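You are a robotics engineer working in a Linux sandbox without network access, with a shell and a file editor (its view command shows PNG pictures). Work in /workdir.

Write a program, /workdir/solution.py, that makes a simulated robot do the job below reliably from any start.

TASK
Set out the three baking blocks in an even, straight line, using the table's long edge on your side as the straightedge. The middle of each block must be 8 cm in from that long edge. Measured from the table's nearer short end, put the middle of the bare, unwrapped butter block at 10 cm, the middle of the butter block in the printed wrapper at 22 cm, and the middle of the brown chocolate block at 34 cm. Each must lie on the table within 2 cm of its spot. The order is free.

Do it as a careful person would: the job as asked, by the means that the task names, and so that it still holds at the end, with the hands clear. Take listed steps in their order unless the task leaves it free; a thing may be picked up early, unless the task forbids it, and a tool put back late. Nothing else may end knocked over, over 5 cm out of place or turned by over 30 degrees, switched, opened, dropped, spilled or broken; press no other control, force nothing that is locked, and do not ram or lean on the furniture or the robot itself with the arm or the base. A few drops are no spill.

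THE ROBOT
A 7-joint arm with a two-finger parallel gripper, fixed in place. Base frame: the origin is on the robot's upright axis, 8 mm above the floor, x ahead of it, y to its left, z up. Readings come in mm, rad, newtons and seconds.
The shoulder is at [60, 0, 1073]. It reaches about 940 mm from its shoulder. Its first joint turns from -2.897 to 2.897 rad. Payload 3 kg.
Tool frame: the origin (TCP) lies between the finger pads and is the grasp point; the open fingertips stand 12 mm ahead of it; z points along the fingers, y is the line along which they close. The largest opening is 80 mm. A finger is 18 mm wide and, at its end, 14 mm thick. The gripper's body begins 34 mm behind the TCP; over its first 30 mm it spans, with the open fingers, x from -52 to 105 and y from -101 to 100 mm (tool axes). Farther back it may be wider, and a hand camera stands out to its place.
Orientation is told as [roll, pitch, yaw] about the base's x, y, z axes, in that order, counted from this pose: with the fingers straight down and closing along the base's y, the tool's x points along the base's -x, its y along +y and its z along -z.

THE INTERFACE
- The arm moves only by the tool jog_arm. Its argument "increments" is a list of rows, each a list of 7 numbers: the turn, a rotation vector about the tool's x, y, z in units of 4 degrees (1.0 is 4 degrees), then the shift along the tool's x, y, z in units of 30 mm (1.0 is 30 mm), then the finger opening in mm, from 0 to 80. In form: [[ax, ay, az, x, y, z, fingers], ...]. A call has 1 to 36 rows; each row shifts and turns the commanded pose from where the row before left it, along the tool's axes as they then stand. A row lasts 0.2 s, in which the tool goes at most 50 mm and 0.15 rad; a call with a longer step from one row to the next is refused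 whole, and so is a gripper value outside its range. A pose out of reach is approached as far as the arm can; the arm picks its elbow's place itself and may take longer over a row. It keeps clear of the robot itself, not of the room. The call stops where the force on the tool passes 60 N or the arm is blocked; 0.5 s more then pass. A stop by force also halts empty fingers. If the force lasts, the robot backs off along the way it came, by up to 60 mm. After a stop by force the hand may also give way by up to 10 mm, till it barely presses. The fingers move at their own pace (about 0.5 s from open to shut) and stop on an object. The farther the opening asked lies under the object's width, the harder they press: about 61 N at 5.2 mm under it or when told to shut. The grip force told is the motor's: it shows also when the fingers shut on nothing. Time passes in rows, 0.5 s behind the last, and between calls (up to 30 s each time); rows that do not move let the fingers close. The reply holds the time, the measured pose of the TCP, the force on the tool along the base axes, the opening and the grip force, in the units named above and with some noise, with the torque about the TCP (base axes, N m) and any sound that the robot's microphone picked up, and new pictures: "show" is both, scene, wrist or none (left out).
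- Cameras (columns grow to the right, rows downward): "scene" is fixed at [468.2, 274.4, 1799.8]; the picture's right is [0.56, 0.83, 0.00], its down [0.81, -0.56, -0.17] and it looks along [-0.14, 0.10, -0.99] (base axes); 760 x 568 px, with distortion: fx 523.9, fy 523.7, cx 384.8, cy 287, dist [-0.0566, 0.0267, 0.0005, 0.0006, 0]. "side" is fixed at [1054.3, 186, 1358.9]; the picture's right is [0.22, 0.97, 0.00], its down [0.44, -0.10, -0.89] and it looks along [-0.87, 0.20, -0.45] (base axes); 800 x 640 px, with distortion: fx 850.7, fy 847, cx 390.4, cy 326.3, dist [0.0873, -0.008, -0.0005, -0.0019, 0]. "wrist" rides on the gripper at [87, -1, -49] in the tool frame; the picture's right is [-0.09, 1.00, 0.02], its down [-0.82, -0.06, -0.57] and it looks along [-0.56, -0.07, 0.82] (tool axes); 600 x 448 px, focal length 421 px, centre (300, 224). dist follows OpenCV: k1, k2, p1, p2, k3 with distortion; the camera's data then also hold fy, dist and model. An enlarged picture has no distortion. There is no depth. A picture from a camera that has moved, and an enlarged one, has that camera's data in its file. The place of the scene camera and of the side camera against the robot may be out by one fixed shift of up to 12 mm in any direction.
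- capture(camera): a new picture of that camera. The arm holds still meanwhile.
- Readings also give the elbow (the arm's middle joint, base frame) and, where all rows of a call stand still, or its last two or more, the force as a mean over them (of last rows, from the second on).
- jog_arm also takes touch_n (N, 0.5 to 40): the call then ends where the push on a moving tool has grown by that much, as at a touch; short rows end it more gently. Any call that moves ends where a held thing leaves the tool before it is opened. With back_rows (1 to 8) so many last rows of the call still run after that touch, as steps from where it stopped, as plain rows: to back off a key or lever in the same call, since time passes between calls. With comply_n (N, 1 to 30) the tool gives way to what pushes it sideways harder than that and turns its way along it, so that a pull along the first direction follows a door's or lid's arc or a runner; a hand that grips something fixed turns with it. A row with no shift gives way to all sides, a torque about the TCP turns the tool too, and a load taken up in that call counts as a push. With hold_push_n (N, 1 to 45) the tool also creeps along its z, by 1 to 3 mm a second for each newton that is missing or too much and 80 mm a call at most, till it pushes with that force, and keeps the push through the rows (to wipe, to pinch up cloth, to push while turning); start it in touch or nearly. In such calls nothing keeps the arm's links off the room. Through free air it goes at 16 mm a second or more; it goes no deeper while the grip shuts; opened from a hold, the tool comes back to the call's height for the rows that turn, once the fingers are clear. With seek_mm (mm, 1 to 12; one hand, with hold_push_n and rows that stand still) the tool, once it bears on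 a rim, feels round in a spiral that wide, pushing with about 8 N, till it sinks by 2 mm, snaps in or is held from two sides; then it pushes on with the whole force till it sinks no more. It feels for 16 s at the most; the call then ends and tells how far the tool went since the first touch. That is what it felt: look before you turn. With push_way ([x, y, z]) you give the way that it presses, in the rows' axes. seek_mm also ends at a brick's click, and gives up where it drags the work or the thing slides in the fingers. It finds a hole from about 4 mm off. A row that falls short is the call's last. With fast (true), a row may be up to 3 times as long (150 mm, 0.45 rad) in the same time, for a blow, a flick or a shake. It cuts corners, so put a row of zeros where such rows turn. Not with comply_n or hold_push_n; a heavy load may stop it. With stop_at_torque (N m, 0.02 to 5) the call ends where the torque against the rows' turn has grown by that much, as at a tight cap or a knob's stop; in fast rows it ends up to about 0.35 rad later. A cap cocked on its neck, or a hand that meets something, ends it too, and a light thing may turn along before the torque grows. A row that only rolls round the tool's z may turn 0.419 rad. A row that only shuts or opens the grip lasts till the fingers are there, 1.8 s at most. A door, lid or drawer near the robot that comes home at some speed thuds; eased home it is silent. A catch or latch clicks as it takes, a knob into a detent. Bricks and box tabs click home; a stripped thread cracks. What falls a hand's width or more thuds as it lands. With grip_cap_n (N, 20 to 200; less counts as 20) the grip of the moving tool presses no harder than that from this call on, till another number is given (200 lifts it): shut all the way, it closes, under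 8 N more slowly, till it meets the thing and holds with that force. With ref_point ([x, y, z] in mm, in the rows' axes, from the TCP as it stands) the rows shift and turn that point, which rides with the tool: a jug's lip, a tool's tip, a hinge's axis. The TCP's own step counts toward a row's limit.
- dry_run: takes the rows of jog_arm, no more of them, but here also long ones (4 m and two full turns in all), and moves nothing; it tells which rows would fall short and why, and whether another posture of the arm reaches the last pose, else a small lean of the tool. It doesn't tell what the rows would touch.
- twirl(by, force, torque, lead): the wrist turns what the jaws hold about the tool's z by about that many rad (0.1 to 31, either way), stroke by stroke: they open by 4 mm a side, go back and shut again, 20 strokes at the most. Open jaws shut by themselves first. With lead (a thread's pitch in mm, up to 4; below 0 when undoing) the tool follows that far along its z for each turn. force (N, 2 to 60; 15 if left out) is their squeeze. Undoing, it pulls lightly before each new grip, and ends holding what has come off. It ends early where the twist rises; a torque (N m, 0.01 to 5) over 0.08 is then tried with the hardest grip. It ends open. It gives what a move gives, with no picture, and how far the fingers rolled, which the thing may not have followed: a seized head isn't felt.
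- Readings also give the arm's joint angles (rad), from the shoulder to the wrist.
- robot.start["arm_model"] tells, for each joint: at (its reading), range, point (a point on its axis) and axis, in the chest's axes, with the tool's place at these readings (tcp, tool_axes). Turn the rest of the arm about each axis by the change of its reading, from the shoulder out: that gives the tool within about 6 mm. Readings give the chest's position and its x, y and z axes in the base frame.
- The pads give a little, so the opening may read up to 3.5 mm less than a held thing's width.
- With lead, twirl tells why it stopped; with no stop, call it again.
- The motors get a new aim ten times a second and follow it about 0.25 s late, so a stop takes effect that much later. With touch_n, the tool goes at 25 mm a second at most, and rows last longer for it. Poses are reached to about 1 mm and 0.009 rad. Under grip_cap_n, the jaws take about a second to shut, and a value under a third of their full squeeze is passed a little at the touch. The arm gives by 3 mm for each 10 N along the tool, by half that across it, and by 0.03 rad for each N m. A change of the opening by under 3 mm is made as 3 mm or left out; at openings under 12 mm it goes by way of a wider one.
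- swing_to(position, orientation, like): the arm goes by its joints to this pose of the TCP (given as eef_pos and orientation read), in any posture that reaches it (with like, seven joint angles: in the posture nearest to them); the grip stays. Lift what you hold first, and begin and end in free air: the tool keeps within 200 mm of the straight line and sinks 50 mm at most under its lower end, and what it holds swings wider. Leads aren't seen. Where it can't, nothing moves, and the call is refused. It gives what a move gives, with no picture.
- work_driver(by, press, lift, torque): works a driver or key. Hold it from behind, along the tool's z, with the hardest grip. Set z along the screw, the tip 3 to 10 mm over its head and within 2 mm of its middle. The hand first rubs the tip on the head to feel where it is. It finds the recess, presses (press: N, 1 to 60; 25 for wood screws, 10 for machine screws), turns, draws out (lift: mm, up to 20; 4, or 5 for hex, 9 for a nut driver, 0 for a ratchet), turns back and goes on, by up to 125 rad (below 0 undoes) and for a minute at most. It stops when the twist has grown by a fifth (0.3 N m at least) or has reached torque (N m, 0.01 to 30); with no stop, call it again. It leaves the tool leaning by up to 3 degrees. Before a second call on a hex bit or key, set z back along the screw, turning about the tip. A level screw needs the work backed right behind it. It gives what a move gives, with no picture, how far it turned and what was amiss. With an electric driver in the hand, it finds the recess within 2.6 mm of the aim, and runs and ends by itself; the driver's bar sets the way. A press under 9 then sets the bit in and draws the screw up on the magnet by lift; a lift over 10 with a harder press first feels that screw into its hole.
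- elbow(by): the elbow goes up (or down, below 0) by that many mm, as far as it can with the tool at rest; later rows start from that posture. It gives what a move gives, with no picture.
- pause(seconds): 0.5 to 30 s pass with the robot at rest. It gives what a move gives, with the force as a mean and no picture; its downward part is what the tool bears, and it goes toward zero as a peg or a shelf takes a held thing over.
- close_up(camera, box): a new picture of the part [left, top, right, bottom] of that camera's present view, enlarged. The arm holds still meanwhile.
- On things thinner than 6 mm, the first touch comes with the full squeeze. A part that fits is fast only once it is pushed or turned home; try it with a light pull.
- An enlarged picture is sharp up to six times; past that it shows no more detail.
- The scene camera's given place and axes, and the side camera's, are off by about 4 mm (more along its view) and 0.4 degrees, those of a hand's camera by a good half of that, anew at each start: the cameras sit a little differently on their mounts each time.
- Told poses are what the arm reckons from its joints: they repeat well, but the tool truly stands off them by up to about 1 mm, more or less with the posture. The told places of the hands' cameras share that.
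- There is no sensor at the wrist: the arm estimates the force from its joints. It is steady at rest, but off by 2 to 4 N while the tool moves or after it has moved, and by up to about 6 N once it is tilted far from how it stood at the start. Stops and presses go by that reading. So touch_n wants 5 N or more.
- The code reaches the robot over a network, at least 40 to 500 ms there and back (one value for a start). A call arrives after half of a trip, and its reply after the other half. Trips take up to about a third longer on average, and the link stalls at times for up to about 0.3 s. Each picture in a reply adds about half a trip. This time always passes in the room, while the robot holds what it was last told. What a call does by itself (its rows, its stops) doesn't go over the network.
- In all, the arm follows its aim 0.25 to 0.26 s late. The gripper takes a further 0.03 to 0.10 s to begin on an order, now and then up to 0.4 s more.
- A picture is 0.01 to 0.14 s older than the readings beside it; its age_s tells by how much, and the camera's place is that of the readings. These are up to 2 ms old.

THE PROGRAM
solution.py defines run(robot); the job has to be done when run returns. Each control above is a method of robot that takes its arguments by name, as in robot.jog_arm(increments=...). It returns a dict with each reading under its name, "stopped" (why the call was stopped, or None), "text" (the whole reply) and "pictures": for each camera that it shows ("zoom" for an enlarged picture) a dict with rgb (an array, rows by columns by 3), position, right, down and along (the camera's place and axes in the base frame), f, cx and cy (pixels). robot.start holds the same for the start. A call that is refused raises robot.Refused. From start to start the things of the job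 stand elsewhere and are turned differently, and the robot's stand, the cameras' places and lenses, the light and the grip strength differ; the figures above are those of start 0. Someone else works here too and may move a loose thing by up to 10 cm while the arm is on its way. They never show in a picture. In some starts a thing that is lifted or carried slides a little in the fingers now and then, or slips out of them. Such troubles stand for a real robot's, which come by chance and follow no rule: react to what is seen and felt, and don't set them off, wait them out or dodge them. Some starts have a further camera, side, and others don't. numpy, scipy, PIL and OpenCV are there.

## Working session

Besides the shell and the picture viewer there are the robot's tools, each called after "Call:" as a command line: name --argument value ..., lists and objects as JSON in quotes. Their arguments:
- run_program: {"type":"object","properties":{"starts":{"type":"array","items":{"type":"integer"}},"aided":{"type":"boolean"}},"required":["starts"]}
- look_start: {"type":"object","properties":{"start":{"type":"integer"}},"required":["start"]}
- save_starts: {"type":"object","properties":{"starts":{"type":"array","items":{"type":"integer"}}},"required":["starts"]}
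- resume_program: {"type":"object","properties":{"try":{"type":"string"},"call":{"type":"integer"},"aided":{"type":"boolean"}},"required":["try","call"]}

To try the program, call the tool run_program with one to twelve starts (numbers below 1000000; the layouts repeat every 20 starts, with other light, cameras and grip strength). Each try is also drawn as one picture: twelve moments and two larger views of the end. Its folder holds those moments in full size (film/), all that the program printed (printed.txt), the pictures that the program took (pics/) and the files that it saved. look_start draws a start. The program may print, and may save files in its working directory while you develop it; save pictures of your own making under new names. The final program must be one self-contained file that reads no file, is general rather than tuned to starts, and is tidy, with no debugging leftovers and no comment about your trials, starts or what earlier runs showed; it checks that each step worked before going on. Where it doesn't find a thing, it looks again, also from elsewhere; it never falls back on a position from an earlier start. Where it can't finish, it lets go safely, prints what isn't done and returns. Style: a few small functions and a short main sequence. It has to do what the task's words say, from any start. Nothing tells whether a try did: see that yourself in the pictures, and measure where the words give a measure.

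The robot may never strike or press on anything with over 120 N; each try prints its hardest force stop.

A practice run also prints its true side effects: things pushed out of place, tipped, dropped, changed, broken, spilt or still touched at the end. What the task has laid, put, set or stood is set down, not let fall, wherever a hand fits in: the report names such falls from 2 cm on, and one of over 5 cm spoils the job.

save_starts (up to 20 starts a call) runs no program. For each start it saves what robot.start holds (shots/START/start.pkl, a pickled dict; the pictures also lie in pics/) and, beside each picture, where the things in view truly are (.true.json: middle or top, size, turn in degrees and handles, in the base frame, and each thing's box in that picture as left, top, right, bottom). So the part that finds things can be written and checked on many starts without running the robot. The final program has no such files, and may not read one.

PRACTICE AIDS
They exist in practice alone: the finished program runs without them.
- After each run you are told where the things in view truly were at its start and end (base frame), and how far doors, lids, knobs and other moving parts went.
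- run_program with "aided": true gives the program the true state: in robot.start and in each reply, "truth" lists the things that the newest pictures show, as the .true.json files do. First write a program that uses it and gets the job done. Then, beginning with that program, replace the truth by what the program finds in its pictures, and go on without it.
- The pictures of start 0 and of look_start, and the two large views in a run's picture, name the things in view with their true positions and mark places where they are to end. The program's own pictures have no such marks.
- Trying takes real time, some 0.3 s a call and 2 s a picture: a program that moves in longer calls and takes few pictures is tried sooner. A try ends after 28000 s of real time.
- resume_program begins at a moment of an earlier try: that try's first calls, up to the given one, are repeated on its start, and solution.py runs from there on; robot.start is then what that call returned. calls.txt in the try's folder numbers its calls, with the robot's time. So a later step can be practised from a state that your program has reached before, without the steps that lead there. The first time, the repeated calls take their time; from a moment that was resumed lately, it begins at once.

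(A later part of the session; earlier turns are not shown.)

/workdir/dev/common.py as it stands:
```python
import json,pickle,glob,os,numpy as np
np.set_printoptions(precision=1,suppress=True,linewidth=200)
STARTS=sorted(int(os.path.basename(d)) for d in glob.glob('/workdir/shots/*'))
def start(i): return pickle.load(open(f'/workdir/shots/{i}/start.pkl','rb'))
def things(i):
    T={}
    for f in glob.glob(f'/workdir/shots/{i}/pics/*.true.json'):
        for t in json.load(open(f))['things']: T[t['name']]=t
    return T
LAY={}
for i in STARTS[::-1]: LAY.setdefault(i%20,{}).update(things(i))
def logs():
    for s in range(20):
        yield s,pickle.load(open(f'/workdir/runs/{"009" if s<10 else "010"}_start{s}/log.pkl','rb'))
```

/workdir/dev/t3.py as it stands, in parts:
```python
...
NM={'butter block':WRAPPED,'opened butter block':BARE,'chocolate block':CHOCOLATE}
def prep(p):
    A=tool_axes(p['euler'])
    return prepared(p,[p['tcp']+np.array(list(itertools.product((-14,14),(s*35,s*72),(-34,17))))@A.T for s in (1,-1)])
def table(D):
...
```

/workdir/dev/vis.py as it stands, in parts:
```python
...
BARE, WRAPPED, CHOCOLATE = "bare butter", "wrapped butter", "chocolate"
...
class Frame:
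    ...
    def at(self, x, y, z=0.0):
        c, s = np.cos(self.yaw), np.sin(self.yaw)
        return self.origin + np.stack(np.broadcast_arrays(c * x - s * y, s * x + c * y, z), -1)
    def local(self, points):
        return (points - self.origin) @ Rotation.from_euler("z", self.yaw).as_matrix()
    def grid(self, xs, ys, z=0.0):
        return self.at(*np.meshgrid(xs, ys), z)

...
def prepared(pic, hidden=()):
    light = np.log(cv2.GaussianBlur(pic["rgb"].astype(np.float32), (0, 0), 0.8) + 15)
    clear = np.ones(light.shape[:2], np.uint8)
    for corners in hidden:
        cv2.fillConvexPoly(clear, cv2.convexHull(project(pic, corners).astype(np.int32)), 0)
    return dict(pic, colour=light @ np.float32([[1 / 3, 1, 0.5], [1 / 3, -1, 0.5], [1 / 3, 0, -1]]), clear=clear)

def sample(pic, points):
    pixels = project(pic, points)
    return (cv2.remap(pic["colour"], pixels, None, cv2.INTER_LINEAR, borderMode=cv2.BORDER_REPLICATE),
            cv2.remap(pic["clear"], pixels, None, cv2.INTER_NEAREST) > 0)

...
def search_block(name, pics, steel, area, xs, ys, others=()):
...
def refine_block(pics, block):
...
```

```bash
cd /workdir; cat > dev/t5.py <<'E'
import sys; sys.path.insert(0,'dev')
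from t3 import *
def tf(l):
    t=LAY[l]['front work table'];F=Frame(np.array(t['top']),np.radians(t['yaw']+90));return Frame(F.at(-905,-377.5),F.yaw)
if __name__=='__main__':
  out=[]
  for h in (0,100,160,220):
    acc=0;w=0
    for i in STARTS[::2]:
        c,m=sample(prepared(start(i)['pictures']['scene']),tf(i%20).grid(np.arange(-50,1250,2.),np.arange(-50,600,2.),h));acc=acc+np.exp(c[...,0])*m;w=w+m
    im=cv2.cvtColor((acc/np.maximum(w,1)).clip(0,255).astype(np.uint8),8)
    for x in range(0,1250,100):
        for y in range(0,600,100): cv2.circle(im,((x+50)//2,(y+50)//2),1 if x%500 else 2,(0,0,255),-1)
    out.append(im)
  cv2.imwrite('dev/a.png',np.vstack([np.hstack(out[:2]),np.hstack(out[2:])]))
  for l in range(20): print(l,[tf(l).local(np.array(LAY[l][k]['centre']))[:2].round().astype(int).tolist() for k in [*NM,'steel measuring cup'] if k in LAY[l]])
E
python3 dev/t5.py
```

```text
0 [[545, 132], [295, 48], [257, 216], [661, 246]]
1 [[543, 155], [429, 230], [115, 250], [705, 289]]
2 [[602, 124], [484, 238], [172, 384]]
3 [[536, 130], [436, 102], [302, 292], [617, 305]]
4 [[644, 83], [487, 66], [237, 266], [591, 278]]
5 [[546, 62], [462, 215], [76, 282], [604, 293]]
6 [[508, 189], [378, 204], [109, 330]]
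7 [[538, 185], [401, 52], [350, 224]]
8 [[690, 121], [537, 72], [155, 207], [609, 280]]
9 [[447, 51], [383, 265], [68, 366]]
10 [[664, 74], [527, 49], [206, 245], [624, 263]]
11 [[574, 164], [532, 41], [345, 297]]
12 [[675, 113], [517, 102], [173, 280]]
13 [[572, 181], [365, 184], [172, 259], [647, 300]]
14 [[510, 97], [354, 84], [211, 232]]
15 [[516, 92], [395, 103], [74, 298]]
16 [[534, 173], [433, 35], [366, 264], [675, 249]]
17 [[619, 90], [431, 191], [308, 227]]
18 [[544, 48], [439, 244], [59, 261]]
19 [[633, 90], [436, 50], [182, 335]]
```

View /workdir/dev/a.png

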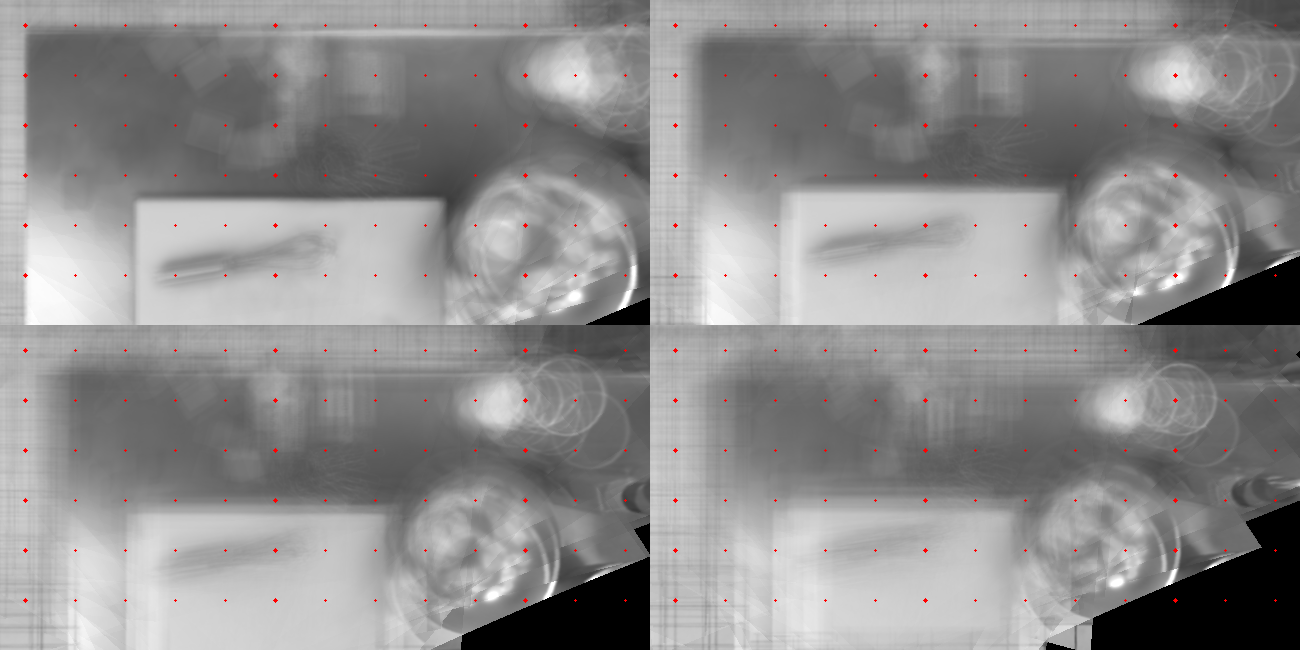

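```bash
cd /workdir; cat >> dev/vis.py <<'E'

def views(pics, points):
    return map(np.array, zip(*(sample(pic, points) for pic in pics)))

def edge_agreement(pics, points):
    colours, seen = views(pics, points)
    down, across = np.gradient(colours[..., 0], axis=(1, 2))
    edge = (across + 1j * down) * seen
    def around(a):
        return ndi.uniform_filter(a, 5, axes=(-2, -1))
    edge /= np.sqrt(around(np.abs(edge) ** 2) + 0.03 ** 2)
    count = seen.sum(0)
    common = (np.abs(edge.sum(0)) ** 2 - (np.abs(edge) ** 2).sum(0)) / np.maximum(count * (count - 1), 3)
    return around(common), common

def find_clutter(pics, table, xs, ys):
    heights = np.arange(-21, 103, 3.0)
    patch, spot = map(np.array, zip(*(edge_agreement(pics, table.grid(xs, ys, z)) for z in heights)))
    sharpest = (patch == patch.max(0)) & (patch > 0.9 * ndi.maximum_filter(patch.max(0), 7))
    z, y, x = np.nonzero(sharpest & (patch > 0.5) & (spot > 0.8))
    return table.at(xs[x], ys[y], heights[z])[heights[z] > 7]
E
cat > dev/t6.py <<'E'
import sys; sys.path.insert(0,'dev')
from t5 import *
out=[]
for s,D in logs():
    T=tf(s);P=[prep(p) for p in D['survey']]
    xs,ys=np.arange(0,860,2.),np.arange(0,500,2.)
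    c,m=views(P,T.grid(np.arange(20,600,10),np.arange(40,240,10)));steel=np.median(c[m],0)
    found=[];t0=time.time();print(s,end=' ')
    for k,n in NM.items():
        sc,b=search_block(n,P,steel,T,xs-20,ys-20,found);b=refine_block(P,b);found.append(b)
        tr=P[-1]['truth'][k]
        print('|%.2f'%sc,b.origin[:2]-tr['centre'][:2],round((np.degrees(b.yaw)-tr['yaw']+90)%180-90),b.size[:2].round(),end='')
    print(' next %.2f %.2f'%(search_block(BARE,P,steel,T,xs,ys,found)[0],search_block(CHOCOLATE,P,steel,T,xs,ys,found)[0]))
    if s in (2,3,7,11,13,19):
        t0=time.time();C=T.local(find_clutter(P,T,xs,ys));print(time.time()-t0,len(C))
        c,m=views(P,T.grid(xs,ys,10));im=cv2.cvtColor((np.exp((c[...,0]*m).sum(0)/np.maximum(m.sum(0),1))*.6).astype(np.uint8),8)
        im[(C[:,1]/2).round().astype(int),(C[:,0]/2).round().astype(int)]=cv2.applyColorMap((C[:,2]*2.5).astype(np.uint8)[:,None],cv2.COLORMAP_JET)[:,0]
        out.append(cv2.resize(im,None,fx=1.5,fy=1.5,interpolation=0))
cv2.imwrite('dev/a.png',np.vstack([np.hstack(out[k:k+2]) for k in (0,2,4)]))
E
python3 dev/t6.py
```

```text
0 |0.79 [ 4.6 -3.1] 0 [117.  62.]|0.70 [ 5.8 -2.7] 0 [80. 62.]|0.58 [ 5.3 -3.6] 0 [68. 46.] next 0.10 0.08
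1 |0.81 [-1.   1.7] 0 [120.  64.]|0.68 [-0.9  1.5] 0 [82. 66.]|0.64 [-0.7  3.8] 1 [69. 51.] next 0.15 0.11
2 |0.84 [ 4.  -1.5] 0 [119.  63.]|0.81 [ 4.3 -1. ] 0 [82. 62.]|0.33 [ 2.6 -1.5] 0 [73. 49.] next 0.16 0.07
1.404317855834961 807
3 |0.78 [-0.8  1.5] 0 [118.  60.]|0.74 [1.6 2.9] 1 [79. 64.]|0.55 [-0.   0.1] -1 [67. 44.] next 0.20 0.10
1.3362464904785156 555
4 |0.73 [-0.2  4.8] 0 [116.  62.]|0.73 [-0.6  5.2] 0 [80. 61.]|0.49 [-2.   3.4] 0 [66. 47.] next 0.13 0.11
5 |0.75 [1.6 1.6] 0 [117.  62.]|0.83 [1.6 1.7] 0 [81. 62.]|0.29 [3.  0.1] 2 [70. 52.] next 0.11 0.08
6 |0.84 [0.8 2. ] 1 [119.  62.]|0.78 [0.2 2.8] -1 [81. 63.]|0.57 [0.4 0.6] -3 [70. 48.] next 0.17 0.10
7 |0.70 [0.5 0.6] -1 [116.  60.]|0.53 [0.2 4.4] 1 [79. 69.]|0.54 [-2.4 -1.9] -4 [68. 45.] next 0.20 0.09
1.2444679737091064 817
8 |0.67 [-0.3  2.9] 0 [118.  66.]|0.59 [1.8 1.7] 0 [80. 64.]|0.60 [1.2 0.9] 0 [68. 48.] next 0.10 0.08
9 |0.63 [3.6 5.9] 1 [117.  58.]|0.61 [2.2 2.7] 0 [81. 61.]|0.13 [ -4.1 -14.8] 88 [62. 57.] next 0.28 0.09
10 |0.66 [-1.5  2.1] 2 [118.  67.]|0.63 [1.6 1. ] -1 [81. 68.]|0.71 [-0.6  0. ] 0 [68. 50.] next 0.16 0.10
11 |0.75 [-2.1  1.2] 2 [116.  61.]|0.62 [ 2.2 -0. ] -1 [80. 62.]|0.56 [-0.7 -3.4] -1 [68. 50.] next 0.13 0.08
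1.3178582191467285 878
12 |0.70 [-1.   0.2] 0 [119.  70.]|0.80 [ 0.9 -1.4] 0 [82. 65.]|0.73 [ 1.1 -1.7] -2 [68. 48.] next 0.09 0.07
13 |0.86 [ 0.2 -0.6] 0 [119.  62.]|0.86 [ 0.8 -0.2] 0 [81. 64.]|0.61 [-0.3 -1.8] 0 [68. 48.] next 0.10 0.07
1.4231953620910645 1481
14 |0.79 [-1.2  2.2] 0 [120.  64.]|0.51 [-1.5  2.4] 0 [83. 65.]|0.72 [-1.7  3.1] 0 [69. 51.] next 0.13 0.11
15 |0.84 [-0.5 -0.3] 0 [118.  62.]|0.79 [-0.6 -1.2] 0 [81. 63.]|0.51 [-0.9 -3.4] 0 [67. 48.] next 0.18 0.18
16 |0.74 [0.6 3.8] 0 [115.  58.]|0.75 [1.5 6. ] -1 [79. 63.]|0.50 [1.7 1.1] 0 [66. 48.] next 0.17 0.08
17 |0.80 [ 4.  -4.1] -1 [124.  64.]|0.70 [ 3.7 -1.4] 0 [82. 66.]|0.78 [ 5.6 -1. ] -1 [70. 51.] next 0.12 0.12
18 |0.72 [ 1.4 -2.1] 0 [118.  62.]|0.81 [ 1.9 -2.7] 0 [79. 62.]|0.60 [ 3.7 -4.7] 0 [67. 49.] next 0.18 0.10
19 |0.49 [0.7 1.4] 1 [119.  64.]|0.23 [-336.3  310.3] 66 [72. 61.]|0.78 [-1.3  1.1] 1 [71. 50.] next 0.22 0.11
1.5454216003417969 491
```

View /workdir/dev/a.png

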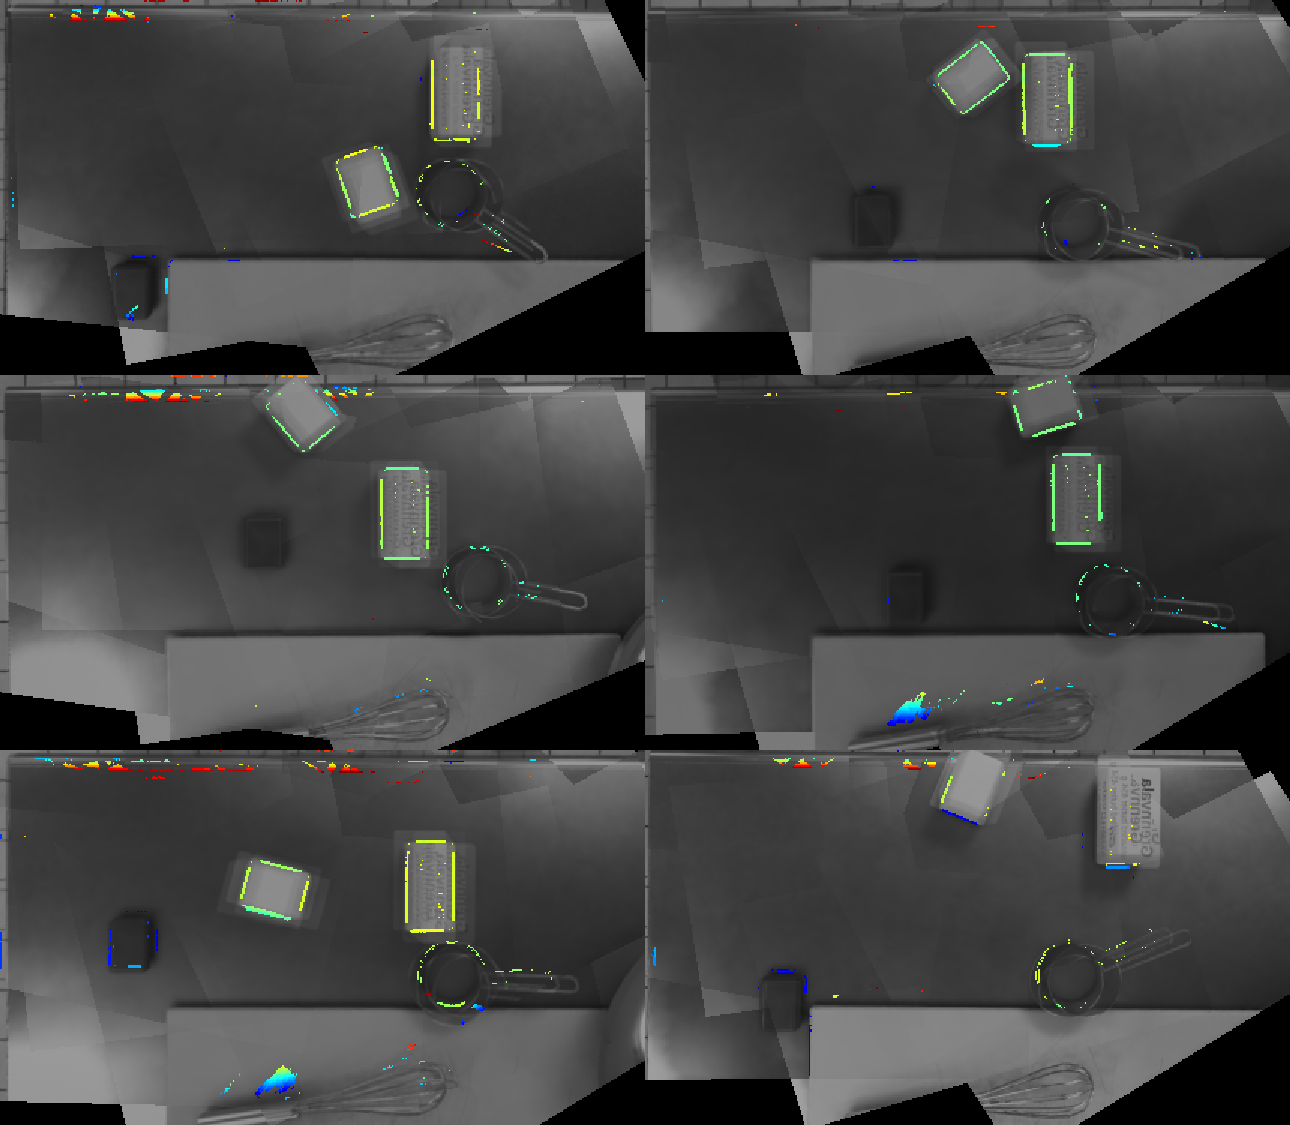

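```bash
cd /workdir; python3 - <<'E'
import sys; sys.path.insert(0,'dev')
from common import *
import cv2
L=dict(logs())
ims=[cv2.resize(L[s]['survey'][k]['rgb'],(375,280),interpolation=cv2.INTER_AREA) for s,k in ((9,0),(9,1),(19,2),(19,4))]
cv2.imwrite('dev/a.png',np.hstack(ims)[...,::-1])
E
```

```text
(no output)
```

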